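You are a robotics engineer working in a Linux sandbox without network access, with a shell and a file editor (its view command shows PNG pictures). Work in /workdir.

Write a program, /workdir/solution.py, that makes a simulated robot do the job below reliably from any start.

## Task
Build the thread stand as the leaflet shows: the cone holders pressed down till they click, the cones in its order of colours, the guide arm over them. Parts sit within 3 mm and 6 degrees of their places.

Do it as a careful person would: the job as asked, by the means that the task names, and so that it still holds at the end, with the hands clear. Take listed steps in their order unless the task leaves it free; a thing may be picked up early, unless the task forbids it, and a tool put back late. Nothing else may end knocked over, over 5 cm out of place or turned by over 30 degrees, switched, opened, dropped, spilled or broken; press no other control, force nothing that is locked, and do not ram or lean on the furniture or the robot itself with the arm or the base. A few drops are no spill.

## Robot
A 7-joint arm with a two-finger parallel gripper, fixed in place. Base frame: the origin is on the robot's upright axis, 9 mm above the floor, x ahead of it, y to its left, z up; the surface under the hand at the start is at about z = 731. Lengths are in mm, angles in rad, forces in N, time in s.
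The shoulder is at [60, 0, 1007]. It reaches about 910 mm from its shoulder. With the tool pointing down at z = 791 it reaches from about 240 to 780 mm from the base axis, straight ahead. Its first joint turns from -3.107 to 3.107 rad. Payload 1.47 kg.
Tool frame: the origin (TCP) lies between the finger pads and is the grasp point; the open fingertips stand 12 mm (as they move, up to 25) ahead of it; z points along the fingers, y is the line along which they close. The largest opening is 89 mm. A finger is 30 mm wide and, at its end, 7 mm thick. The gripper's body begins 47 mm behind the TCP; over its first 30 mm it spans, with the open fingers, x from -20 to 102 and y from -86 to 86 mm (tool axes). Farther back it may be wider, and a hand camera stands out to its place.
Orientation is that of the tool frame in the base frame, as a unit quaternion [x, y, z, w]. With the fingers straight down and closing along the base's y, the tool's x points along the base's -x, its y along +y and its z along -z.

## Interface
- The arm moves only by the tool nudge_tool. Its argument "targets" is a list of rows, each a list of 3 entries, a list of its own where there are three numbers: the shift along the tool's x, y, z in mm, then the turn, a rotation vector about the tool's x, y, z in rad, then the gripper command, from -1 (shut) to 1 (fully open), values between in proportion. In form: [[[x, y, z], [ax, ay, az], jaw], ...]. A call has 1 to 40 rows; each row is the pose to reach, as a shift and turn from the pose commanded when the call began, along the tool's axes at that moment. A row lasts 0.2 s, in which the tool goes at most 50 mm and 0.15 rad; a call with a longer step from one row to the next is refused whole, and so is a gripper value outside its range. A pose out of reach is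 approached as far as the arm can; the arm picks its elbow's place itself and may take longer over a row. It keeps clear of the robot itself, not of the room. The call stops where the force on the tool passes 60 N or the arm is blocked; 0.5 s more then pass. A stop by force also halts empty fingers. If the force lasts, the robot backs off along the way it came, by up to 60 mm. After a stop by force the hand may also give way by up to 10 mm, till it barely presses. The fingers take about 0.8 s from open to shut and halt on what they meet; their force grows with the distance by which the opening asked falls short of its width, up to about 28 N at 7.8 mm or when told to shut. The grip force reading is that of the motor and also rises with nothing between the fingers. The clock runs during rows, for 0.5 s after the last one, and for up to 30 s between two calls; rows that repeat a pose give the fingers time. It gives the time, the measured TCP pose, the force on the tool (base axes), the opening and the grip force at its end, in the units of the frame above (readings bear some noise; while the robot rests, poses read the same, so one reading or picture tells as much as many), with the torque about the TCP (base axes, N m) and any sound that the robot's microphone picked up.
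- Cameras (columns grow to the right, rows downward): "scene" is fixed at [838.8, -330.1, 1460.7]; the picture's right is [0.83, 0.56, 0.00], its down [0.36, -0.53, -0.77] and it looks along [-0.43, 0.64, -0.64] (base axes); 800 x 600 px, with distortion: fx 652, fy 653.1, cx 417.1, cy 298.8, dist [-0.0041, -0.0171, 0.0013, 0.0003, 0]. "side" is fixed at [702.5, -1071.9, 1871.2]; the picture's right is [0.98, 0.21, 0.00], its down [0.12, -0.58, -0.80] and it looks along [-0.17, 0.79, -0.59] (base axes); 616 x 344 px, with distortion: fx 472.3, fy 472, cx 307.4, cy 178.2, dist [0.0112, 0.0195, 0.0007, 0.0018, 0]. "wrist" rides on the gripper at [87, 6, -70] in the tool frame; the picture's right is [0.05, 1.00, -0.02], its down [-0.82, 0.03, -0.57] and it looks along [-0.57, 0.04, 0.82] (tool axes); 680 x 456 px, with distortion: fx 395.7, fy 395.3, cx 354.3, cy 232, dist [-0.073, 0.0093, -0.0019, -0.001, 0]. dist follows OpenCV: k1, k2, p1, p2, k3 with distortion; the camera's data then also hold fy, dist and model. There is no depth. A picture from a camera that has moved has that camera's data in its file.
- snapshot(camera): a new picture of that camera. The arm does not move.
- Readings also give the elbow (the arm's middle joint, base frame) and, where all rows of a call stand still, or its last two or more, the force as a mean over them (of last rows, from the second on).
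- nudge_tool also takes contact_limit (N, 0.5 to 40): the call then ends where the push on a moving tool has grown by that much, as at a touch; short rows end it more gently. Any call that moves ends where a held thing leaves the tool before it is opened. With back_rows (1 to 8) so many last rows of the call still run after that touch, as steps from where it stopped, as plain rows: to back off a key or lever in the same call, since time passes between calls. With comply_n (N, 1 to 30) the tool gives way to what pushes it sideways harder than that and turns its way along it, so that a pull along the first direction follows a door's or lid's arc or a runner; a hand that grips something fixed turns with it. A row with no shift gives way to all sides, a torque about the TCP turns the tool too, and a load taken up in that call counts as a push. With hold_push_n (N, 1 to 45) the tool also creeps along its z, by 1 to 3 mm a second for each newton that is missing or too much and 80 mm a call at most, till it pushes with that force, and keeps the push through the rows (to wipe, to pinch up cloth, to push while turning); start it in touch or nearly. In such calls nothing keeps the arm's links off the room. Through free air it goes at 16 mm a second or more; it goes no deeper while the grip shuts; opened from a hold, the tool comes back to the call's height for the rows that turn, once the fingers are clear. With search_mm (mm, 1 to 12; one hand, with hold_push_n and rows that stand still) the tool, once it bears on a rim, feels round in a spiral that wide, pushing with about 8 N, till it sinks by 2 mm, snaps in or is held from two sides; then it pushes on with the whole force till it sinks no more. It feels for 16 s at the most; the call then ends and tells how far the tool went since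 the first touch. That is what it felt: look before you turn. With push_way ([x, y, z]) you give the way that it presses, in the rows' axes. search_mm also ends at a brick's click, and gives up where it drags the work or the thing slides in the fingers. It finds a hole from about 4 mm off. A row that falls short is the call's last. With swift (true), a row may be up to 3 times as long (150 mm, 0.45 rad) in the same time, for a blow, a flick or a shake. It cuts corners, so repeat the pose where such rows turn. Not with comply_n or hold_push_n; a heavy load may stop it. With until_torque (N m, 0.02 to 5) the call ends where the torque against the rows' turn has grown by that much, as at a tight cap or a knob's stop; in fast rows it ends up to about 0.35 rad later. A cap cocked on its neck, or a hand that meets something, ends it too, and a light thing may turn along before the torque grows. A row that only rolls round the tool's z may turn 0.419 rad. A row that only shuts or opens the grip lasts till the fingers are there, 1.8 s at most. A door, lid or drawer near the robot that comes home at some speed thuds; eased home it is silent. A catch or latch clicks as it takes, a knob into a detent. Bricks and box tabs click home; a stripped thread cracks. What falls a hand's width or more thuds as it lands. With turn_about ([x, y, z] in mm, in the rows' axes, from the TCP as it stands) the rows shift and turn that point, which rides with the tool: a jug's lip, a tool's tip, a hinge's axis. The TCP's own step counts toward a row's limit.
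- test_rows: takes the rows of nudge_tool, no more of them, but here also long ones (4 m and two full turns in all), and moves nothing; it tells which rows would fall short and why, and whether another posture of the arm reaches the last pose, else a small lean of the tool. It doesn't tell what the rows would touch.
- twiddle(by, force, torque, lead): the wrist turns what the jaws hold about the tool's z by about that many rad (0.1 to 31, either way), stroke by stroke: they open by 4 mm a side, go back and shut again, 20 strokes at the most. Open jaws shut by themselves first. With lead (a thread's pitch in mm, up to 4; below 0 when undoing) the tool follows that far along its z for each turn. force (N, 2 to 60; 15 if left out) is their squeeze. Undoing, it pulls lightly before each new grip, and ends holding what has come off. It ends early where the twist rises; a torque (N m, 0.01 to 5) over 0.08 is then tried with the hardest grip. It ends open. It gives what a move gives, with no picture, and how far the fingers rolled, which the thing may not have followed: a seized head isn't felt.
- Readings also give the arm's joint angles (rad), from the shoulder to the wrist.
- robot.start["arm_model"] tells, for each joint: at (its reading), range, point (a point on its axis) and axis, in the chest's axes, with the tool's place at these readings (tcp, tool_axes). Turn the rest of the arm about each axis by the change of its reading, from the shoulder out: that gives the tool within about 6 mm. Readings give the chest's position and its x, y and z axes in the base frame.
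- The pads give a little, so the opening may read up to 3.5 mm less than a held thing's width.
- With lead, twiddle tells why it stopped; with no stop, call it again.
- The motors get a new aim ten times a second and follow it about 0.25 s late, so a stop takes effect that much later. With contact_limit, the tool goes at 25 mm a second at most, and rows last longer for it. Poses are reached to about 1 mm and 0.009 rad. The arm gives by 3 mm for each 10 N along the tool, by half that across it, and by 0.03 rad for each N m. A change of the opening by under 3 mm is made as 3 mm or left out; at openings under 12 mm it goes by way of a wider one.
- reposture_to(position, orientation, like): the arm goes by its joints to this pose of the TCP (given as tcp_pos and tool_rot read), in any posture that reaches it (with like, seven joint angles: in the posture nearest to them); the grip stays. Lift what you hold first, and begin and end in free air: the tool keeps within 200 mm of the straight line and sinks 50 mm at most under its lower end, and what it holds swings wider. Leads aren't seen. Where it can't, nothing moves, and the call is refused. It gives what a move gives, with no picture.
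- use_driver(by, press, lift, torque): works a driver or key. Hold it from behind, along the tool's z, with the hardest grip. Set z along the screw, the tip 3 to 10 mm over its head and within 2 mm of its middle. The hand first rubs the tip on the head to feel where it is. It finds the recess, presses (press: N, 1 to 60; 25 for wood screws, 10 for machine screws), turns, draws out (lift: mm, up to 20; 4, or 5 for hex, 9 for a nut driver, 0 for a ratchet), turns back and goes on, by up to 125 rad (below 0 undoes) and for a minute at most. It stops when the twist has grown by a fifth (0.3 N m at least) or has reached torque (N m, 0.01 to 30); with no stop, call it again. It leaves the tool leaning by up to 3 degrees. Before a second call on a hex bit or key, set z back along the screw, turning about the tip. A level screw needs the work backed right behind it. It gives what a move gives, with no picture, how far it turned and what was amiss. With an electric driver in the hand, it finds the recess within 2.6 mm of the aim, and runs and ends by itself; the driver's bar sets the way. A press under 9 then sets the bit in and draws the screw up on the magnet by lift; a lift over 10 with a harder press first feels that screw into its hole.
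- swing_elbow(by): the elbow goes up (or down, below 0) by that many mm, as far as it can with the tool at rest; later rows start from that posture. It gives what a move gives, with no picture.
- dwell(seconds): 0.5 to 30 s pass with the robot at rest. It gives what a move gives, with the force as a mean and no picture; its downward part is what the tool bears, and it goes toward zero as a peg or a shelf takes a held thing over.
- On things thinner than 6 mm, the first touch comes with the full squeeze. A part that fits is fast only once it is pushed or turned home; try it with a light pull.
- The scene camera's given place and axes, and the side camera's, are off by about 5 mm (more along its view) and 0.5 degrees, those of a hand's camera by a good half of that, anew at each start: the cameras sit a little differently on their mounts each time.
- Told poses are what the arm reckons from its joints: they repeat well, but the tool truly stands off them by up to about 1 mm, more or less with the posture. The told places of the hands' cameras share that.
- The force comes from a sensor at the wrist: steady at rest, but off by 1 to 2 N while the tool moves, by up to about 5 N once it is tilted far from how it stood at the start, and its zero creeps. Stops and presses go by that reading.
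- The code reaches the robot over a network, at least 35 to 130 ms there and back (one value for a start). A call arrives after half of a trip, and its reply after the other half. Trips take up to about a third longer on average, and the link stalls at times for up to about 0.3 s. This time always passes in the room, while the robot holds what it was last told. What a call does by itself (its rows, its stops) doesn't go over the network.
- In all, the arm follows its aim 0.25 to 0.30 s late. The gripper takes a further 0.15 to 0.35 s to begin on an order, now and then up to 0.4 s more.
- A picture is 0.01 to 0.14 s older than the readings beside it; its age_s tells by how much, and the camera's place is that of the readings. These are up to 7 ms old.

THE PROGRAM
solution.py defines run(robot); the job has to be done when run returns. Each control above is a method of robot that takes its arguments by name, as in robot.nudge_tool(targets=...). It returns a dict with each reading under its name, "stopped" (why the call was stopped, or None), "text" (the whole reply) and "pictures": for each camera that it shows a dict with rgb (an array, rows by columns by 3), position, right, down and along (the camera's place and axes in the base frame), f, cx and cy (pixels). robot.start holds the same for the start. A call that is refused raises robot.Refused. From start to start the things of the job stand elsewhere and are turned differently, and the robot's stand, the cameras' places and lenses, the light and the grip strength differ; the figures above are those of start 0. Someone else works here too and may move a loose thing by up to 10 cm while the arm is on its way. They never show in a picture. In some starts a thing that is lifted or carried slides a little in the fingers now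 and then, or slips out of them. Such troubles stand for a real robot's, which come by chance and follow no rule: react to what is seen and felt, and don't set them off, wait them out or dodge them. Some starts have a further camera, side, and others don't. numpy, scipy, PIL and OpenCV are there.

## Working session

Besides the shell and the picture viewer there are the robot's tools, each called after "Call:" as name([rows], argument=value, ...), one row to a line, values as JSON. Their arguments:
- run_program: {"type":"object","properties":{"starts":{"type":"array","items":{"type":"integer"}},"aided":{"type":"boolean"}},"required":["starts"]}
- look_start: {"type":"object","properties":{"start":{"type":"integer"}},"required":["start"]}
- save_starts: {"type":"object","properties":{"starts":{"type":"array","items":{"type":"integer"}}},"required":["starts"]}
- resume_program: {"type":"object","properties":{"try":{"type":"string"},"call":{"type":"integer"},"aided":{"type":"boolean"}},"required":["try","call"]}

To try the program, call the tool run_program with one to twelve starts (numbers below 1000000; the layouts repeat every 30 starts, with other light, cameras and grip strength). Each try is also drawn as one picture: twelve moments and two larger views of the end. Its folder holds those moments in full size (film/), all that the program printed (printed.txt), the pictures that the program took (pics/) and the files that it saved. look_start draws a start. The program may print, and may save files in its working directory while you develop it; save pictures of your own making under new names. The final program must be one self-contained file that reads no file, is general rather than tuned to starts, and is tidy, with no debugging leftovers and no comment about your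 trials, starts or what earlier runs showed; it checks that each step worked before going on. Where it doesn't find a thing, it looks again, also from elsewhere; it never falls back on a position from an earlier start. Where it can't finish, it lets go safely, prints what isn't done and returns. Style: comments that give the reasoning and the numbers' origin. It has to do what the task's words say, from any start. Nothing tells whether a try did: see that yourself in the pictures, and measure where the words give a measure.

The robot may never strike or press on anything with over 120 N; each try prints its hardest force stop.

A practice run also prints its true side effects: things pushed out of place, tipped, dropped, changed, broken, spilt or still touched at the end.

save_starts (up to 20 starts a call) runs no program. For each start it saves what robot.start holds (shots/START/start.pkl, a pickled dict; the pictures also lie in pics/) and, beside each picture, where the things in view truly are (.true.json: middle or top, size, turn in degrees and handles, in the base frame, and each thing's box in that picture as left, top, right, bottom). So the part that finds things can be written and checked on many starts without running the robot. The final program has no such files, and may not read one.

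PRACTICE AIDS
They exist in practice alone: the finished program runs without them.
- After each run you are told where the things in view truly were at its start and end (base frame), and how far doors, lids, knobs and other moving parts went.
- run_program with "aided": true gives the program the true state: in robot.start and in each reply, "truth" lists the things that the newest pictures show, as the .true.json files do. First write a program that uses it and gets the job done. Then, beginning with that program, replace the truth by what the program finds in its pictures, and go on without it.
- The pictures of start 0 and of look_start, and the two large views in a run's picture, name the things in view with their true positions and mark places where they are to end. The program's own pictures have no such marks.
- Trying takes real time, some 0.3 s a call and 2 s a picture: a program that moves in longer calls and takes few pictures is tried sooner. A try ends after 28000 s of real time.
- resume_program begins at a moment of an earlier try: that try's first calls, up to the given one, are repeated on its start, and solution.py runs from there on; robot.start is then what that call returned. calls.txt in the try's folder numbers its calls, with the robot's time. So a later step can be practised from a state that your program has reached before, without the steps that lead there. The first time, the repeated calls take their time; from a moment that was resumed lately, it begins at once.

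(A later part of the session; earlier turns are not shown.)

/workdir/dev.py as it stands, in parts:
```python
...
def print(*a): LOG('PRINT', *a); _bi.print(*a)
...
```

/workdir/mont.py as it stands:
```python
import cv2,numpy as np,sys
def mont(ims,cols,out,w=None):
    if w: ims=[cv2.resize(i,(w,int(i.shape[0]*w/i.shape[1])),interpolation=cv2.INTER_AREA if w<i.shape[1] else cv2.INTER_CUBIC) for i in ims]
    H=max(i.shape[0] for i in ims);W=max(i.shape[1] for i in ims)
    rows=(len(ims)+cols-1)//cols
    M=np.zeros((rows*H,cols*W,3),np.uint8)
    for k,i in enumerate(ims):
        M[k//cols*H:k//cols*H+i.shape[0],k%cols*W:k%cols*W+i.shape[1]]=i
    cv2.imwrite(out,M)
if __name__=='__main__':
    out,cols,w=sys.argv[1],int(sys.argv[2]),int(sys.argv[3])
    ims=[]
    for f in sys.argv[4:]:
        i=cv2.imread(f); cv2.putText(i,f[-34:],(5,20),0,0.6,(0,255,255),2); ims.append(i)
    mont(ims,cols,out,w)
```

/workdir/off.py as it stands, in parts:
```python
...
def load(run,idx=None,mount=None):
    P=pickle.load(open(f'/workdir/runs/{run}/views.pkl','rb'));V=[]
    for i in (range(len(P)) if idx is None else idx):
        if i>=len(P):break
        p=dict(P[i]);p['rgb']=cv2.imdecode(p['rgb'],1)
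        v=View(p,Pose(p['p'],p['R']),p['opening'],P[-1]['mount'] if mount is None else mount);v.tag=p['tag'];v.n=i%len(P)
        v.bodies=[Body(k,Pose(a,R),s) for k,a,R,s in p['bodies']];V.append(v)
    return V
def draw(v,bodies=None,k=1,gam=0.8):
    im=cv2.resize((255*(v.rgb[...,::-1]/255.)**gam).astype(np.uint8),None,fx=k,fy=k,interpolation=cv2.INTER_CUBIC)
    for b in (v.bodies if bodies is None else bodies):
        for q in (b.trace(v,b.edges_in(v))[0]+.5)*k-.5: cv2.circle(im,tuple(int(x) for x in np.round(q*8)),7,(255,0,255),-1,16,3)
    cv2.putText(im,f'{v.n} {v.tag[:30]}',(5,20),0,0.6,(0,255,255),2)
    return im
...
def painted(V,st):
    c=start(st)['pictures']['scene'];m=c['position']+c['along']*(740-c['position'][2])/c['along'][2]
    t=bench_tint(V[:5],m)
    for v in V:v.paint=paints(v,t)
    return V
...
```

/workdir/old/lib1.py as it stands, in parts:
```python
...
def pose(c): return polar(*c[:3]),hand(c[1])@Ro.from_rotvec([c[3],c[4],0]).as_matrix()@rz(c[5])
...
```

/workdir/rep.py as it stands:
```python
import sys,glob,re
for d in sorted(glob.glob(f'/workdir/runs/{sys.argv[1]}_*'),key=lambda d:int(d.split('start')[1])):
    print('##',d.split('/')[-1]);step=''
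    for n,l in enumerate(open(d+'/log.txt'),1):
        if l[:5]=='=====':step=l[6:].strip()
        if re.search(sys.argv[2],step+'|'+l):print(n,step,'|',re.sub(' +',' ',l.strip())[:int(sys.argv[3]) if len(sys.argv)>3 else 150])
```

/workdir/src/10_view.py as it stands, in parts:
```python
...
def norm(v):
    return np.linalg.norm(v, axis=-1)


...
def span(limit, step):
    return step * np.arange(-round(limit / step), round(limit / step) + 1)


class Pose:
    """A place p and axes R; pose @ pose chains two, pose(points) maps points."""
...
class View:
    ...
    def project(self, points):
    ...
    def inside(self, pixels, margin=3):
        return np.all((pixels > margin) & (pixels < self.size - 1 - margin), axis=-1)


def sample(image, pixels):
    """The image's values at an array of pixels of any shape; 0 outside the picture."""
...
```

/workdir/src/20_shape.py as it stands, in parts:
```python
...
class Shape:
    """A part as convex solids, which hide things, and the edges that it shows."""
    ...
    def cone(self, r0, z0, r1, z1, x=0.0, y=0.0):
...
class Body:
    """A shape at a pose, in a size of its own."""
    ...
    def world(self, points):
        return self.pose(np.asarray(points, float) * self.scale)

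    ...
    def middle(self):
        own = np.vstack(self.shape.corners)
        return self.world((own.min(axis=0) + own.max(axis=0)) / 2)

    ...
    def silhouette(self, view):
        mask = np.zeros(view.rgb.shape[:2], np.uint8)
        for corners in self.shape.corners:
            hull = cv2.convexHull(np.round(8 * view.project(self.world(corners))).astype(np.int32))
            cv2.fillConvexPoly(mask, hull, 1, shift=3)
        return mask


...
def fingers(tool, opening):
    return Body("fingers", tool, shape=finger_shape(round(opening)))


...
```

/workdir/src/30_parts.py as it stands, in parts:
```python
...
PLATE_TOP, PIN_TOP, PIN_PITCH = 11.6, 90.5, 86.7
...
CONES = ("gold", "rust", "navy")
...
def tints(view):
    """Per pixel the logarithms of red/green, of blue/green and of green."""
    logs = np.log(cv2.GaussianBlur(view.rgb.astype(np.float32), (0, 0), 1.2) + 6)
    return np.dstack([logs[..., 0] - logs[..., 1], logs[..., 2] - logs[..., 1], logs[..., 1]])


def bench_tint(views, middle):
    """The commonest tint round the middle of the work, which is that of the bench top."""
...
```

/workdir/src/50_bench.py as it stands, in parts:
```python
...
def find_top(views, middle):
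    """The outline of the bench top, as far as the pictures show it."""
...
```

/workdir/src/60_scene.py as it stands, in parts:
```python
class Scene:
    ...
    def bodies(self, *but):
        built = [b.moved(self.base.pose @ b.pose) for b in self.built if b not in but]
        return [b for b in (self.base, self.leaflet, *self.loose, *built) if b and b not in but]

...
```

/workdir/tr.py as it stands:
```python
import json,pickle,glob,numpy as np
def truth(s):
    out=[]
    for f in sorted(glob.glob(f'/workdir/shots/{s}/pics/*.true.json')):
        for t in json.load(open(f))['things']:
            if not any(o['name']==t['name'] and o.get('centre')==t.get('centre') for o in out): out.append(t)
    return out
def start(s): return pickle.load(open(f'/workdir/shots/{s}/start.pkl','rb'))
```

View /workdir/v/a.png

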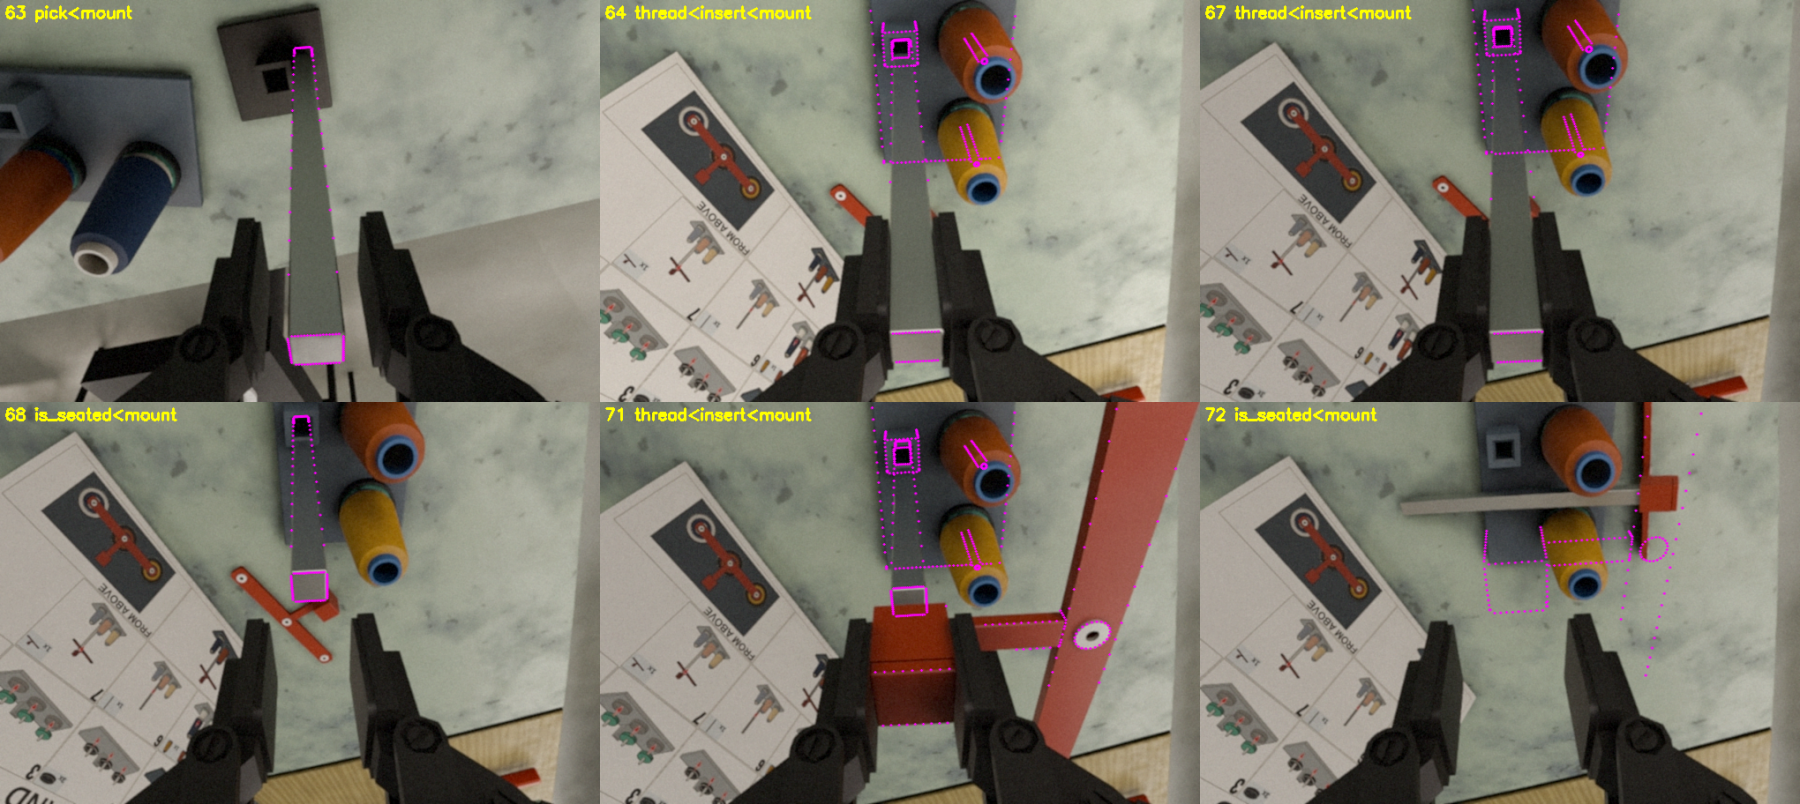

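```bash
cd /workdir && for r in 011 014 017; do python3 rep.py $r '^(dish|holder|gold|rust|navy|guide|mast).*\|HELD' 200; done | python3 -c "
import sys,re,numpy as np
for l in sys.stdin:
    if l[0]=='#': run=l.split()[1];continue
    a=[np.array(x.split(),float) for x in re.findall(r'\[([^]]*)\]',l)]
    if np.abs(a[1]).max()>2.2 or np.abs(a[2]).max()>2 : print(run,l.split('|')[0],a[1],a[2],l.split()[-1])
"; python3 rep.py 017 '\|RIM' 40 | tr '\n' ';'; echo; grep -nE "=====|SIGHT holder|ANEW|anew|PRINT|VIEW.*(look_r|overv)" runs/017_start50/log.txt | awk -F: '$1>290 && $1<365' | sed 's/  */ /g' | cut -c1-140
```

```text
011_start1 300 holder 0  [-6.14 -0.2   6.23] [-0.24 -3.34  0.01] 0.77
011_start1 377 gold -1  [-0.27 -0.14  3.12] [-0.14  0.04 -0.  ] 0.789
011_start20 666 mast 0  [-1.17  0.18  2.73] [0.1  0.88 0.02] 0.845
014_start10 85 dish -1  [-3.35 -0.13  2.78] [ 0.15 -0.04 -0.  ] 0.795
017_start11 461 mast 0  [ 6.56 -0.52 -0.88] [0.16 0.93 0.11] 0.73
017_start11 470 mast 0  [ 7.61  1.01 -1.98] [-0.11  1.1   0.12] 0.721
017_start11 479 mast 0  [-3.54 -0.13  0.8 ] [ 0.01 -0.56  0.08] 0.595
017_start11 488 mast 0  [ 6.07  0.53 -1.66] [-0.06  0.85  0.14] 0.762
017_start18 546 mast 0  [ 3.43  0.21 -0.38] [0.01 0.66 0.08] 0.863
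017_start25 331 holder 1  [ 0.86 -0.09  1.14] [0.5  2.06 0.01] 0.768
017_start25 340 holder 1  [-4.66 -0.13 -4.15] [ 0.34 -9.34 -0.03] 0.78
017_start25 528 mast 0  [ 5.12 -0.5  -0.48] [ 0.28  0.96 -0.01] 0.827
017_start25 537 mast 0  [ 5.47 -0.43 -1.27] [0.18 0.85 0.3 ] 0.783
017_start25 546 mast 0  [-4.13  0.07  0.79] [-0.04 -0.71  0.26] 0.775
017_start25 555 mast 0  [-3.01 -0.08  0.65] [-0.01 -0.48  0.13] 0.807
017_start25 582 guide 0  [-3.79  0.18  2.57] [ 0.73 -0.43 -0.01] 0.819
## 017_start6;## 017_start11;465 mast 0 | RIM 2.41;474 mast 0 | RIM 4.048;483 mast 0 | RIM 3.486;## 017_start18;353 holder 1 | RIM 0.797;362 holder 1 | RIM 0.344;371 holder 1 | RIM 0.854;380 holder 1 | RIM 0.574;## 017_start25;335 holder 1 | RIM -0.053;349 holder 1 | RIM -0.38;358 holder 1 | RIM -0.31;532 mast 0 | RIM 1.954;541 mast 0 | RIM 2.701;550 mast 0 | RIM 1.894;587 guide 0 | RIM -1.238;## 017_start39;## 017_start50;
314:===== holder 0
318:SIGHT holder [778.46 226.7 750.1 ] [-0.13 0.25 0. ] yaw 0.0 tilt 0.0 sup 0.842 col 0.46
325:SIGHT holder [778.58 226.9 750.1 ] [0.12 0.2 0. ] yaw 0.0 tilt 0.0 sup 0.68 col 0.781
354:===== holder 1
355:PRINT cone holder: it lies where the hand can't take it
361: VIEW 50 look_round<seek<recover<mount
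364: VIEW 51 look_round<seek<recover<mount
```

```bash
cd /workdir && python3 - <<'EOF'
from off import *
V=load('017_start39',[9,10])+load('017_start6',[0,1,2,3])
mont([draw(v) for v in V],3,'/workdir/v/a.png',600)
EOF
```

```text
(no output)
```

View /workdir/v/a.png

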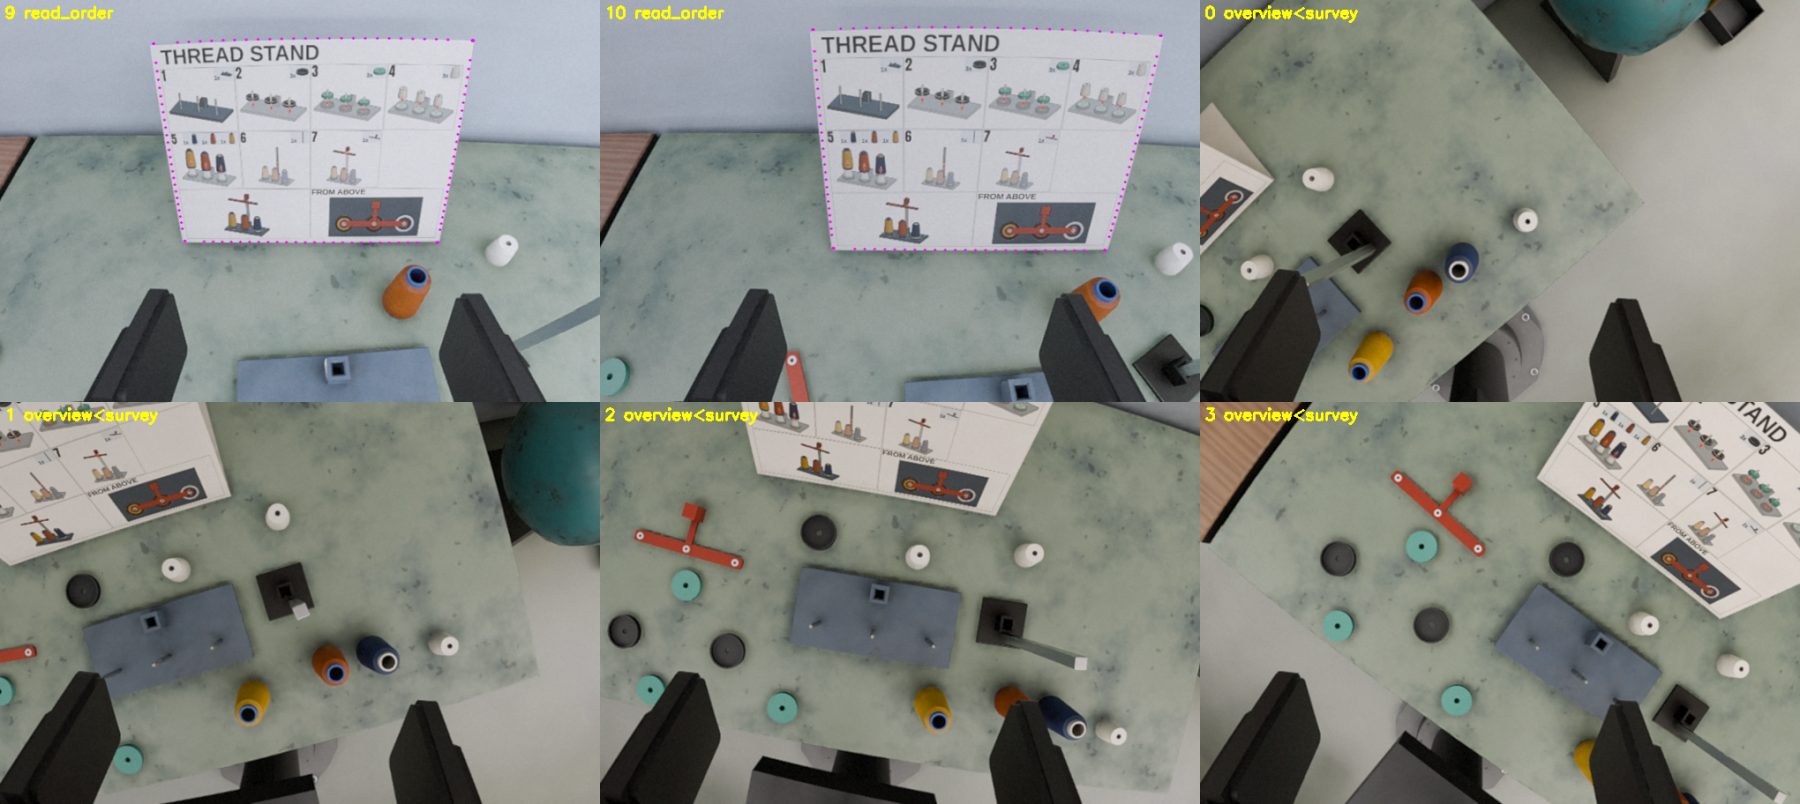

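```bash
cd /workdir && cat > t4.py <<'EOF'
from off import *
import os
runs=[os.path.basename(os.path.dirname(f)) for f in sorted(glob.glob('runs/01[147]*/views.pkl')+glob.glob('runs/004*/views.pkl')+glob.glob('runs/006*/views.pkl'))]
ims=[];pan=[]
for run in runs:
    st=int(run.split('start')[1])%30
    try: V=painted(load(run,range(13)),st)
    except Exception as e: print(run,e);continue
    c=start(st)['pictures']['scene'];middle=c['position']+c['along']*(740-c['position'][2])/c['along'][2]
    x, y = np.meshgrid(span(900, 5), span(900, 5));points = middle + np.dstack([x, y, 0 * x]);votes, looks = np.zeros((2,) + x.shape)
    for view in V[:5]:
        pixels = view.project(points)
        free = 1 - cv2.dilate(fingers(view.tool, view.opening).silhouette(view), np.ones((9, 9)))
        looks += sample(free, pixels);votes += sample(free * view.paint["bench"], pixels)
    im=cv2.cvtColor((255*votes/np.maximum(looks,1)).astype(np.uint8),8)
    top=find_top(V[:5],middle);cv2.polylines(im,[((top[:,0]-middle[:2]+900)/5).astype(np.int32)],True,(0,0,255),2)
    for t in truth(st): cv2.circle(im,tuple(((np.array(t['centre'][:2])-middle[:2]+900)/5).astype(int)),3,(0,200,0),-1)
    cv2.putText(im,run,(5,20),0,.7,(0,255,255),2);ims.append(im)
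    for v in [v for v in V if v.bodies and v.bodies[0].kind=='leaflet' and 'read' in v.tag][:1]:
        x, y = np.meshgrid(np.arange(-205.0, -95), np.arange(90.0, 185))
        P=sample(v.rgb,v.project(v.bodies[0].world(np.dstack([x,y,0*x]))))[::-1]
        w=np.median(P.reshape(-1,3),axis=0);pan.append(np.clip(P/w*230,0,255).astype(np.uint8)[...,::-1])
mont(ims,7,'v/a.png',230);mont(pan,7,'v/b.png',150)
EOF
python3 t4.py 2>&1 | tail
```

```text
004_start0 OpenCV(4.12.0) /io/opencv/modules/imgcodecs/src/loadsave.cpp:1268: error: (-215:Assertion failed) buf.checkVector(1, CV_8U) > 0 in function 'imdecode_'

004_start13 OpenCV(4.12.0) /io/opencv/modules/imgcodecs/src/loadsave.cpp:1268: error: (-215:Assertion failed) buf.checkVector(1, CV_8U) > 0 in function 'imdecode_'

004_start7 OpenCV(4.12.0) /io/opencv/modules/imgcodecs/src/loadsave.cpp:1268: error: (-215:Assertion failed) buf.checkVector(1, CV_8U) > 0 in function 'imdecode_'

004_start8 OpenCV(4.12.0) /io/opencv/modules/imgcodecs/src/loadsave.cpp:1268: error: (-215:Assertion failed) buf.checkVector(1, CV_8U) > 0 in function 'imdecode_'
```

View /workdir/v/a.png

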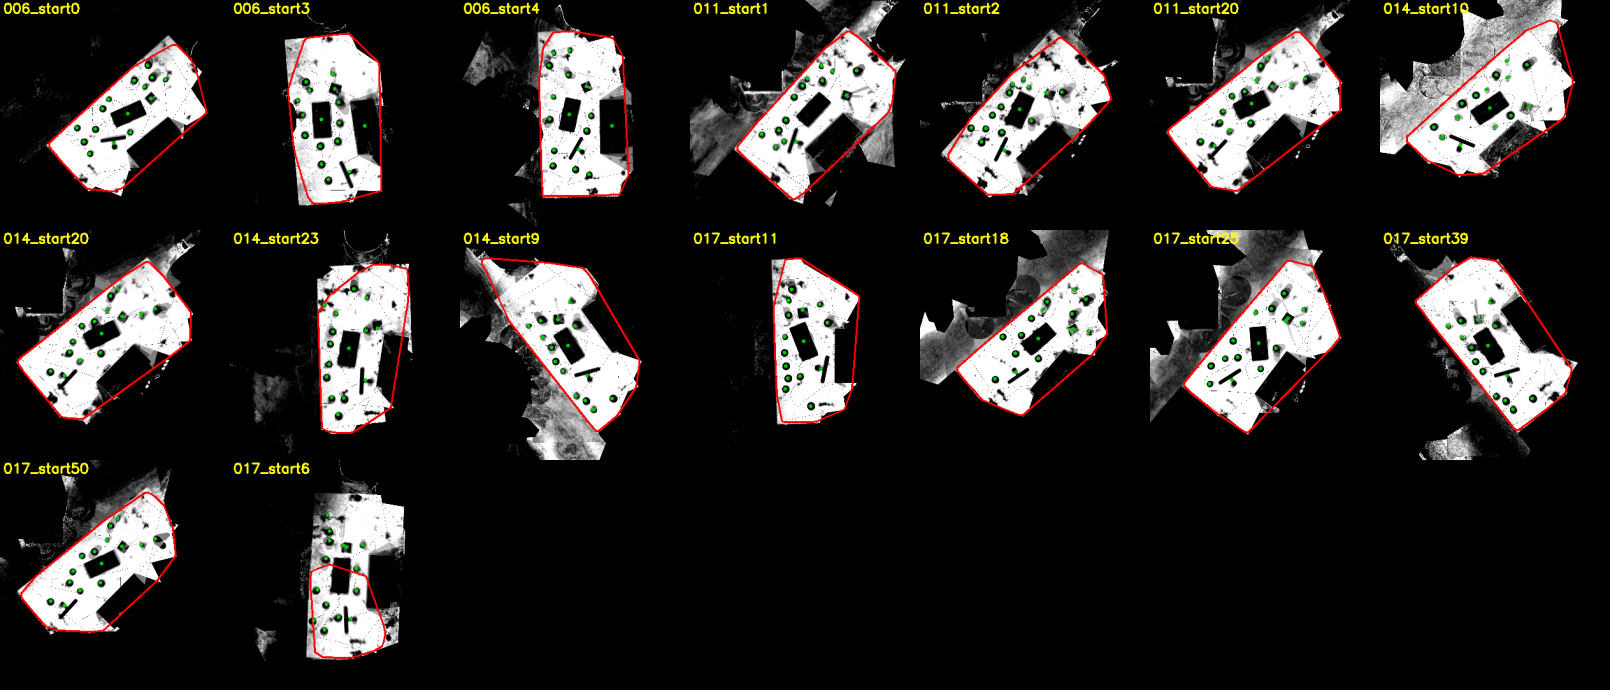

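View /workdir/v/b.png

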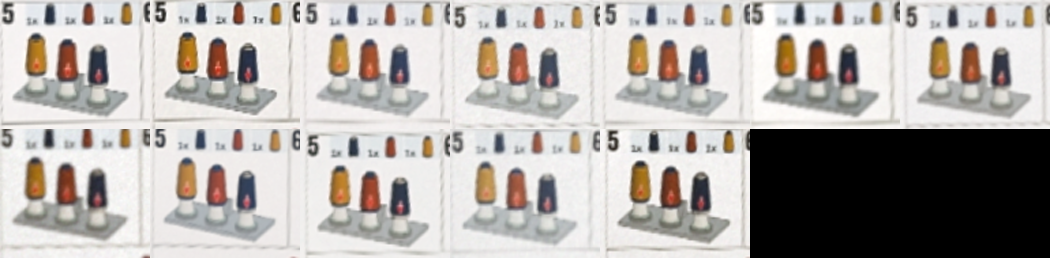

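```bash
cd /workdir && grep -nE "=====|SIGHT holder|ANEW|anew|PRINT|VIEW|STOCK holder|share" runs/017_start50/log.txt | awk -F: '$1>235 && $1<295 || /STOCK/' | sed 's/  */ /g' | cut -c1-140 | head -30; python3 rep.py 017 'holder 1\|( +VIEW|HELD|BASE|RIM|GRASP|SIGHT)' 120 | sed -n '/start18/,/start39/p' | head -60
```

```text
21:STOCK holder [(0.59, [512.0, 191.0]), (0.55, [778.0, 223.0]), (0.45, [529.0, 846.0]), (0.41, [597.0, 21.0])]
45:STOCK holder [(0.55, [777.0, 224.0]), (0.55, [511.0, 190.0]), (0.48, [528.0, 844.0]), (0.41, [596.0, 23.0])]
240: VIEW 37 is_seated<mount
242:===== holder -1
245: VIEW 38 pick<mount
246:SIGHT holder [510.37 189.49 750.1 ] [-0.02 0.29 0. ] yaw 0.0 tilt 0.0 sup 0.773 col 0.495
247: share holder [0.49497274]
252: VIEW 39 pick<mount
253:SIGHT holder [515.63 185.57 750.1 ] [ 5.26 -3.91 0. ] yaw 0.0 tilt 0.0 sup 0.049 col 0.0
254:PRINT cone holder: the picture no longer shows the cone holder where it was
260: VIEW 40 look_round<seek<recover<mount
263: VIEW 41 look_round<seek<recover<mount
264: share navy [0.26677725, 0.60320413]
265: anew fit_level 0.531 [564.16 156.54 769.89] 0.0 0.864
266: anew fit_level 0.508 [564.16 156.55 769.89] 0.0 0.864
267: anew fit_level 0.499 [561.28 160.39 769.89] 3.142 0.426
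268: anew fit_level 0.479 [561.29 160.38 769.89] 3.142 0.433
269: anew fit_level 0.459 [561.45 159.16 766.94] 1.671 0.371
270: anew fit_level 0.439 [596.24 22.6 769.89] 0.0 0.837
271: anew fit_level 0.423 [596.24 22.6 769.89] 0.0 0.836
272: anew fit_level 0.413 [566.71 160.7 766.94] 1.671 0.302
273:ANEW holder (array([564.16, 156.54, 769.89]), 0.0)
276: VIEW 42 pick<mount
277:SIGHT holder [563.96 156.8 750.1 ] [-0.2 0.26 0. ] yaw 0.0 tilt 0.0 sup 0.838 col 0.47
278: share holder [0.47016844]
284: VIEW 43 pick<mount
285:SIGHT holder [564.11 156.92 750.1 ] [0.15 0.12 0. ] yaw 0.0 tilt 0.0 sup 0.833 col 0.786
291: VIEW 44 thread<insert<mount
## 017_start18
334 holder 1 | VIEW 49 pick<mount
335 holder 1 | SIGHT holder [815.41 334.48 737.4 ] [-0.22 -0.01 0. ] yaw 0.0 tilt 0.0 sup 0.757 col 0.874
336 holder 1 | GRASP holder [821.68 0.41 781.44 0.3 0.52 -0.53] 3.863
340 holder 1 | VIEW 50 pick<mount
341 holder 1 | SIGHT holder [815.37 334.27 737.4 ] [-0.04 -0.21 0. ] yaw 0.0 tilt 0.0 sup 0.58 col 0.808
348 holder 1 | VIEW 51 thread<insert<mount
349 holder 1 | HELD [-20.78 -0.15 38.57] [ 0.64 -0.15 -0.42] [-0.11 0.16 -0. ] 0.785
350 holder 1 | BASE [2.4 3.5 0. ] 0.24 0.78
353 holder 1 | RIM 0.797
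357 holder 1 | VIEW 52 thread<insert<mount
358 holder 1 | HELD [-20.87 -0.2 38.69] [-0.09 -0.05 0.11] [ 0.06 0.08 -0. ] 0.789
359 holder 1 | BASE [0.17 0.18 0. ] -0.029 0.79
362 holder 1 | RIM 0.344
366 holder 1 | VIEW 53 thread<insert<mount
367 holder 1 | HELD [-20.86 -0.23 38.68] [ 0.01 -0.03 -0.01] [ 0.07 -0. -0. ] 0.797
368 holder 1 | BASE [-0.01 -0.32 0. ] 0.015 0.779
371 holder 1 | RIM 0.854
375 holder 1 | VIEW 54 thread<insert<mount
376 holder 1 | HELD [-20.84 -0.22 38.67] [ 0.02 0.01 -0.01] [-0. 0.02 0. ] 0.778
377 holder 1 | BASE [0.11 0.18 0. ] 0.003 0.802
380 holder 1 | RIM 0.574
386 holder 1 | VIEW 55 set_down<put_aside<recover<mou
387 holder 1 | HELD [-21.07 -0.17 38.93] [-0.23 0.06 0.27] [-0.03 -0.04 -0. ] 0.804
395 holder 1 | VIEW 56 look_round<set_down<put_aside<
398 holder 1 | VIEW 57 look_round<set_down<put_aside<
410 holder 1 | VIEW 58 pick<mount
411 holder 1 | SIGHT holder [572.51 228.59 737.4 ] [0.16 0. 0. ] yaw 0.0 tilt 0.0 sup 0.794 col 0.65
412 holder 1 | GRASP holder [561.23 0.42 777.24 0. 0. -0. ] 0.0
416 holder 1 | VIEW 59 pick<mount
417 holder 1 | SIGHT holder [572.6 228.72 737.4 ] [0.09 0.13 0. ] yaw 0.0 tilt 0.0 sup 0.785 col 0.419
422 holder 1 | VIEW 60 thread<insert<mount
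423 holder 1 | HELD [ 0.03 0.16 39.86] [-0.02 0.16 0.25] [-0.04 0.31 -0. ] 0.813
424 holder 1 | BASE [-1.39 -2.8 0. ] -0.079 0.742
443 holder 1 | VIEW 61 is_seated<mount
## 017_start25
316 holder 1 | VIEW 46 pick<mount
317 holder 1 | SIGHT holder [822.65 169.53 734.98] [-0.38 -0.6 0. ] yaw 0.0 tilt 0.0 sup 0.72 col 0.907
318 holder 1 | GRASP holder [775.26 0.21 778.99 0.53 0.53 -0.79] 4.897
322 holder 1 | VIEW 47 pick<mount
323 holder 1 | SIGHT holder [822.59 170.15 734.98] [-0.06 0.62 0. ] yaw 0.0 tilt 0.0 sup 0.585 col 0.903
330 holder 1 | VIEW 48 thread<insert<mount
331 holder 1 | HELD [-22.29 -0.09 39.6 ] [ 0.86 -0.09 1.14] [0.5 2.06 0.01] 0.768
332 holder 1 | BASE [-1.96 1.57 0. ] 0.108 0.827
335 holder 1 | RIM -0.053
339 holder 1 | VIEW 49 thread<insert<mount
340 holder 1 | HELD [-26.95 -0.21 35.44] [-4.66 -0.13 -4.15] [ 0.34 -9.34 -0.03] 0.78
341 holder 1 | BASE [0.74 0.23 0. ] -0.166 0.846
344 holder 1 | VIEW 50 thread<insert<mount
345 holder 1 | HELD [-27.11 -0.28 35.63] [-0.17 -0.07 0.19] [ 0.18 0.09 -0. ] 0.833
346 holder 1 | BASE [-0.33 -0.33 0. ] 0.193 0.814
349 holder 1 | RIM -0.38
353 holder 1 | VIEW 51 thread<insert<mount
354 holder 1 | HELD [-27.08 -0.33 35.7 ] [ 0.03 -0.05 0.07] [ 0.11 0.08 -0. ] 0.839
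355 holder 1 | BASE [ 2.17 -0.08 0. ] -0.15 0.805
358 holder 1 | RIM -0.31
366 holder 1 | VIEW 52 set_down<put_aside<recover<mou
367 holder 1 | HELD [-27.17 -0.26 36.11] [-0.09 0.07 0.41] [-0.07 0.23 -0. ] 0.842
378 holder 1 | VIEW 53 look_round<set_down<put_aside<
382 holder 1 | VIEW 54 look_round<set_down<put_aside<
```

```bash
cd /workdir && sed -n '345,363p;420,430p' runs/017_start18/log.txt | sed 's/  */ /g' | cut -c1-130; python3 rep.py 017 '\|(BASE|CALIB)' 90 | sed -n '/start18/,/start25/p' | cut -d'|' -f2 | tr '\n' ';'; python3 - <<'EOF'
from off import *
V=load('017_start18',[47,51,52,60])
for v in V:
    b=[b for b in v.bodies if b.kind=='base']
    if b: print(v.n,b[0].world([PIN_PITCH,0,PIN_TOP]),v.bodies[0].pose.p,v.bodies[0].scale,b[0].scale,v.camera.p)
mont([draw(v) for v in V[1::2]],2,'/workdir/v/a.png',800)
EOF
```

```text
 343.1 glide<travel<thread<insert<mou [471. 325.3 889.2] F [-0.1 -0.4 0. ] op 31.8 27.8 q3 -0.3 
 343.8 glide<travel<thread<insert<mou [470.9 325.4 889.6] F [-0.1 -0.1 0.2] op 31.8 27.8 q3 -0.3 
 miss [ 0.22 0.72 -1. ]
 VIEW 51 thread<insert<mount
HELD [-20.78 -0.15 38.57] [ 0.64 -0.15 -0.42] [-0.11 0.16 -0. ] 0.785
BASE [2.4 3.5 0. ] 0.24 0.78
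 345.9 glide<thread<insert<mount [473.3 328.5 872.2] F [ 0.1 -0.1 0. ] op 31.8 27.9 q3 -0.3 
 348.1 lower<thread<insert<mount [473.7 329.5 868.7] F [ 0.2 -0.3 0.7] op 31.8 27.4 q3 -0.3 stopped in row 8: the force on the too
RIM 0.797
 349.6 glide<shift<thread<insert<moun [472.7 328.7 883.6] F [ 0.2 -0.1 -0.2] op 31.8 27.2 q3 -0.3 
ROUTE 110 23.156
 351.6 glide<travel<thread<insert<mou [472.9 328.2 889.9] F [-0.2 -0.2 -0.2] op 31.8 27.9 q3 -0.3 
 VIEW 52 thread<insert<mount
HELD [-20.87 -0.2 38.69] [-0.09 -0.05 0.11] [ 0.06 0.08 -0. ] 0.789
BASE [0.17 0.18 0. ] -0.029 0.79
 353.6 glide<thread<insert<mount [473.5 328.6 873. ] F [ 0.3 -0.2 0.2] op 31.8 28.1 q3 -0.3 
 355.9 lower<thread<insert<mount [473.6 329.5 868.4] F [-0.2 -0.2 0.7] op 31.8 27.9 q3 -0.3 stopped in row 9: the force on the too
RIM 0.344
 357.5 glide<shift<thread<insert<moun [472.7 328.8 883.5] F [ 0.1 -0.3 -0.3] op 31.8 27.9 q3 -0.3 
ROUTE 185 40.588
 409.5 glide<travel<thread<insert<mou [477.1 325.8 885.8] F [-0.1 -0.4 0.3] op 32.5 27.9 q3 0.2 
 VIEW 60 thread<insert<mount
HELD [ 0.03 0.16 39.86] [-0.02 0.16 0.25] [-0.04 0.31 -0. ] 0.813
BASE [-1.39 -2.8 0. ] -0.079 0.742
 411.5 glide<thread<insert<mount [476. 322.6 869.1] F [ 0. -0.4 0.2] op 32.5 27.8 q3 0.2 
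 414.1 lower<thread<insert<mount [475.9 322.7 853.7] F [0.1 0. 0.4] op 32.5 27.5 q3 0.2 
 416.3 lower<insert<mount [476.3 323. 825.8] F [-4.8 -3.8 12.1] op 32.5 27.3 q3 0.2 
 miss [0.58 0.39 6.32]
 420.2 press_till_click<insert<mount [478.2 324.8 817.4] F [-9. -8. 31.1] op 32.5 28.3 q3 0.2 
 miss [ 2.48 2.19 17.92]
## 017_start18; CALIB [411.24 375.02 737.4 ] 0.961 [0.79 0.82 0.81 0.76] [-1.47 -1.61 2.11 -0. 0. -0.01]; BASE [-0.81 -0.52 0. ] -0.349 0.652; BASE [0.72 0.72 0. ] 0.536 0.642; BASE [-0.21 -0.12 0. ] -0.177 0.729; BASE [-0.4 -0.05 0. ] -0.234 0.554; BASE [0.75 0.31 0. ] 0.462 0.623; BASE [-0.51 -0.24 0. ] -0.282 0.765; BASE [ 0.14 -0.63 0. ] -0.251 0.609; BASE [0.28 1.89 0. ] -0.169 0.658; BASE [2.4 3.5 0. ] 0.24 0.78; BASE [0.17 0.18 0. ] -0.029 0.79; BASE [-0.01 -0.32 0. ] 0.015 0.779; BASE [0.11 0.18 0. ] 0.003 0.802; BASE [-1.39 -2.8 0. ] -0.079 0.742; BASE [1.39 0.26 0. ] 0.892 0.691; BASE [-0.02 0.22 0. ] 0.214 0.722; BASE [-0.57 0.18 0. ] -0.767 0.749; BASE [ 0.23 -0.22 0. ] 0.211 0.749; BASE [ 0.26 -0.08 0. ] 0.18 0.67;## 017_start25;47 [474.08 321.73 824.34] [410.59 374.32 846.68] 0.9619845609735815 0.960663833495935 [473.36 318.72 950.58]
51 [476.7  325.49 824.34] [474.22 322.46 845.83] 0.9578547807848754 0.960663833495935 [494.87 302.86 990.28]
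52 [476.84 325.63 824.34] [476.21 325.33 846.18] 0.9578547807848754 0.960663833495935 [497.17 305.98 990.78]
60 [475.5  322.64 824.34] [476.88 325.72 845.87] 0.9608060592251915 0.960663833495935 [540.84 269.64 949.58]
```

View /workdir/v/a.png

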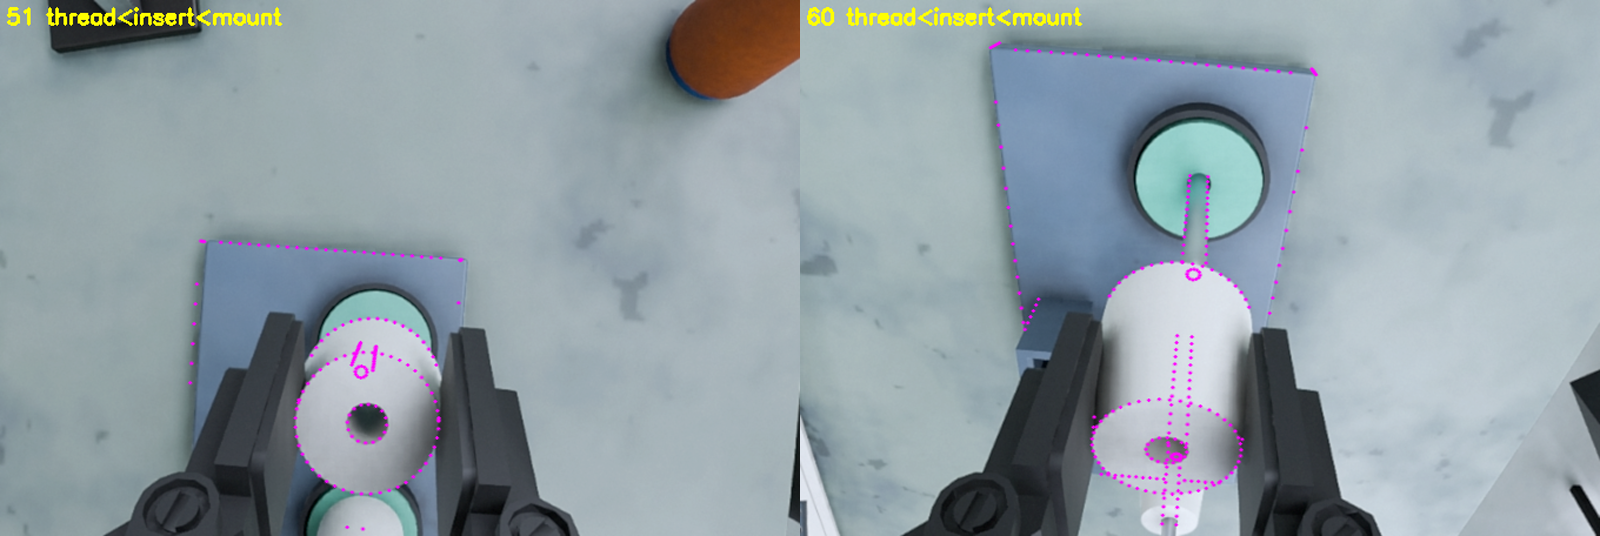

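```bash
cd /workdir && python3 - <<'EOF'
from off import *
V=load('017_start18',[51,60,5])
ims=[draw(V[0],k=4)[4*195:4*345,4*140:4*410],draw(V[1],k=4)[4*25:4*175,4*150:4*420]]
mont(ims,2,'/workdir/v/a.png',800)
EOF
```

```text
(no output)
```

View /workdir/v/a.png

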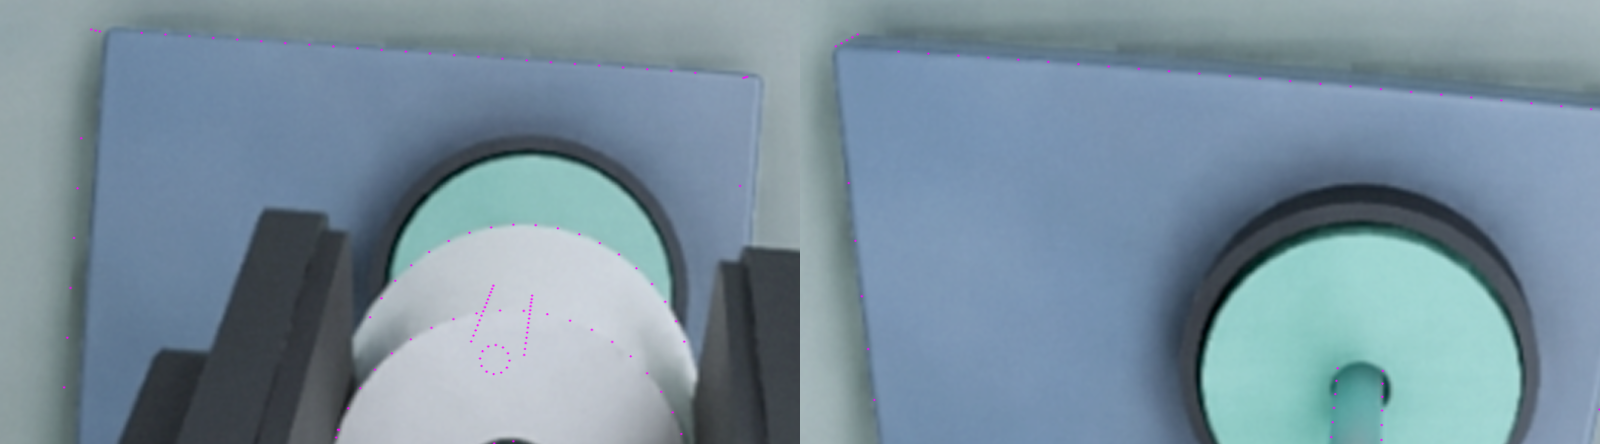

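```bash
cd /workdir && cat > t4.py <<'EOF'
from off import *
import os
runs=[os.path.basename(os.path.dirname(f)) for f in sorted(glob.glob('runs/01[147]*/views.pkl')+glob.glob('runs/006*/views.pkl'))]
for run in runs:
    st=int(run.split('start')[1])%30
    V=load(run,range(5));c=start(st)['pictures']['scene'];middle=c['position']+c['along']*(740-c['position'][2])/c['along'][2];tint=bench_tint(V,middle)
    H=[Body('holder',Pose([*t['centre'][:2],t['foot_top_z'][0]]),t['size'][2]/40.4) for t in truth(st) if t['name']=='cone holder']
    A=[];B=[]
    for v in V:
        val=tints(v);off=norm(val[...,:2]-tint);val=val-np.median(val[(off < max(0.04, np.percentile(off, 3)))],axis=0)
        f=cv2.dilate(fingers(v.tool,v.opening).silhouette(v),np.ones((15,15)))==0
        for h in H:
            if not v.inside(v.project(h.middle())):continue
            s=h.silhouette(v);A.append(val[(cv2.erode(s,np.ones((5,5)))>0)&f]);B.append(val[(cv2.dilate(s,np.ones((25,25)))>cv2.dilate(s,np.ones((9,9))))&f])
    A=np.vstack(A);B=np.vstack(B);q=lambda x:(100*np.percentile(x,[15,50,85])).round().astype(int)
    print(run[4:],(tint*100).round(),'r',q(A[:,0]),q(B[:,0]),'b',q(A[:,1]),q(B[:,1]),'l',q(A[:,2]),q(B[:,2]))
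EOF
python3 t4.py 2>&1 | sed 's/  */ /g' | tail -20
```

```text
start0 [-7. -5.] r [7 8 9] [-1 0 1] b [-3 3 5] [-3 -1 1] l [-15 16 28] [-20 -5 3]
start3 [ -4. -16.] r [4 4 7] [0 1 1] b [-4 5 7] [-4 -1 1] l [-38 19 32] [-22 -7 1]
start4 [ -2. -11.] r [ 8 9 10] [-1 0 1] b [-2 6 7] [-1 2 4] l [-28 16 31] [-27 -7 7]
start1 [-9. -2.] r [5 9 9] [-2 0 2] b [-4 2 3] [-1 1 2] l [-40 3 14] [-28 -4 5]
start2 [-9. -7.] r [ 9 10 10] [-2 -1 2] b [-1 2 3] [-2 0 2] l [-14 30 38] [-26 -7 5]
start20 [-5. -1.] r [6 8 8] [-3 -1 1] b [1 3 4] [-2 0 3] l [-7 24 30] [-13 -4 2]
start10 [ 1. -7.] r [3 4 5] [-2 -1 0] b [-1 2 3] [-2 0 1] l [-4 20 25] [-10 -2 3]
start20 [-5. -1.] r [7 8 8] [-3 -1 1] b [1 3 4] [-2 0 3] l [-5 24 30] [-13 -4 2]
start23 [-12. -15.] r [ 9 10 11] [-2 -1 0] b [-4 2 3] [-3 1 4] l [-17 22 38] [-21 -11 -3]
start9 [-1. -4.] r [4 5 6] [-1 0 0] b [1 5 6] [-3 -1 2] l [ 4 26 33] [-16 -5 1]
start11 [ -4. -15.] r [ 9 9 11] [-1 0 1] b [0 6 8] [-2 0 2] l [-23 13 23] [-23 -6 5]
start18 [-11. 3.] r [6 7 8] [-4 -2 0] b [0 1 1] [-1 1 2] l [ 0 22 31] [-22 -8 -1]
start25 [-14. -10.] r [6 6 6] [-1 0 1] b [0 3 4] [-2 -1 1] l [-6 13 18] [-12 -2 4]
start39 [-8. -3.] r [6 7 7] [-2 0 1] b [3 5 6] [-2 -1 1] l [12 30 37] [-7 -1 3]
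start50 [ -4. -13.] r [5 6 6] [-2 -1 1] b [0 6 8] [-2 -1 3] l [-19 29 36] [-23 -10 0]
start6 [ -5. -14.] r [ 5 9 10] [-2 0 1] b [ 1 7 10] [-3 -1 5] l [-11 26 43] [-22 -6 4]
```

```bash
cd /workdir && cat > t4.py <<'EOF'
from off import *
import os
runs=[os.path.basename(os.path.dirname(f)) for f in sorted(glob.glob('runs/01[147]*/views.pkl')+glob.glob('runs/006*/views.pkl'))]
K={'navy':'navy topstitch cone','gold':'gold topstitch cone','rust':'rust topstitch cone','cushion':'spool cushion','dish':'spool dish'}
for run in runs:
    st=int(run.split('start')[1])%30
    V=load(run,range(5));c=start(st)['pictures']['scene'];middle=c['position']+c['along']*(740-c['position'][2])/c['along'][2];tint=bench_tint(V,middle)
    A={k:[] for k in K}
    for v in V:
        val=tints(v);off=norm(val[...,:2]-tint);val=val-np.median(val[(off < max(0.04, np.percentile(off, 3)))],axis=0)
        f=cv2.dilate(fingers(v.tool,v.opening).silhouette(v),np.ones((15,15)))==0
        for k,n in K.items():
          for t in truth(st):
            if t['name']!=n: continue
            h=Body(k,Pose([*t['centre'][:2],t['foot_top_z'][0]]),1)
            if k in CONES: h.shape=Shape().cone(27,11,19,90)
            if not v.inside(v.project(h.middle())):continue
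            s=h.silhouette(v)
            if k in CONES: h.shape=Shape().cone(16,92,16,112); s=s*(1-h.silhouette(v))
            A[k].append(val[(cv2.erode(s,np.ones((3,3)))>0)&f])
    print(run[9:],*[f"{k[0]}{(100*np.median(np.vstack(a),axis=0)).round().astype(int)}" for k,a in A.items()])
EOF
python3 t4.py 2>&1 | sed 's/  */ /g' | tail -20
```

```text
0 n[ -15 36 -122] g[ 45 -169 -64] r[ 90 -100 -124] c[-39 -6 -4] d[ 8 5 -152]
3 n[ -22 38 -169] g[ 41 -119 -33] r[ 80 -47 -120] c[-34 -5 6] d[ 9 6 -123]
4 n[ -28 48 -132] g[ 48 -184 -73] r[ 101 -81 -153] c[-56 -7 0] d[ 9 5 -149]
1 n[ -36 38 -146] g[ 45 -237 -43] r[ 96 -102 -142] c[-37 -7 -8] d[ 4 4 -135]
2 n[ -34 58 -123] g[ 39 -267 -21] r[ 88 -153 -120] c[-42 -3 15] d[ 5 8 -103]
20 n[ -30 42 -119] g[ 32 -98 -35] r[ 80 -129 -82] c[-30 -3 6] d[ 1 6 -112]
10 n[ -33 40 -114] g[ 31 -93 -19] r[ 76 -88 -84] c[-25 -6 8] d[ 0 4 -121]
20 n[ -30 42 -118] g[ 32 -98 -35] r[ 80 -128 -81] c[-30 -3 6] d[ 1 6 -111]
23 n[ -29 49 -133] g[ 43 -213 -50] r[ 88 -104 -123] c[-51 -10 10] d[ 7 9 -117]
9 n[ -19 43 -132] g[ 31 -204 -34] r[ 76 -178 -86] c[-31 -1 11] d[ 4 4 -109]
11 n[ -20 47 -157] g[ 43 -166 -56] r[ 91 -123 -111] c[-38 -3 1] d[ 10 8 -131]
18 n[ -45 47 -102] g[ 35 -98 -22] r[ 74 -43 -92] c[-22 -5 17] d[ 0 9 -118]
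25 n[ -39 51 -110] g[ 39 -179 -34] r[ 89 -147 -103] c[-38 -8 9] d[ 5 7 -136]
39 n[ -23 42 -114] g[ 29 -83 -23] r[ 70 -78 -66] c[-22 1 6] d[ 3 11 -95]
50 n[ -26 44 -128] g[ 39 -157 -38] r[ 87 -117 -84] c[-43 -1 11] d[ 6 6 -132]
6 n[ -14 44 -133] g[ 42 -207 -49] r[ 83 -98 -135] c[-42 4 12] d[ 7 11 -110]
```

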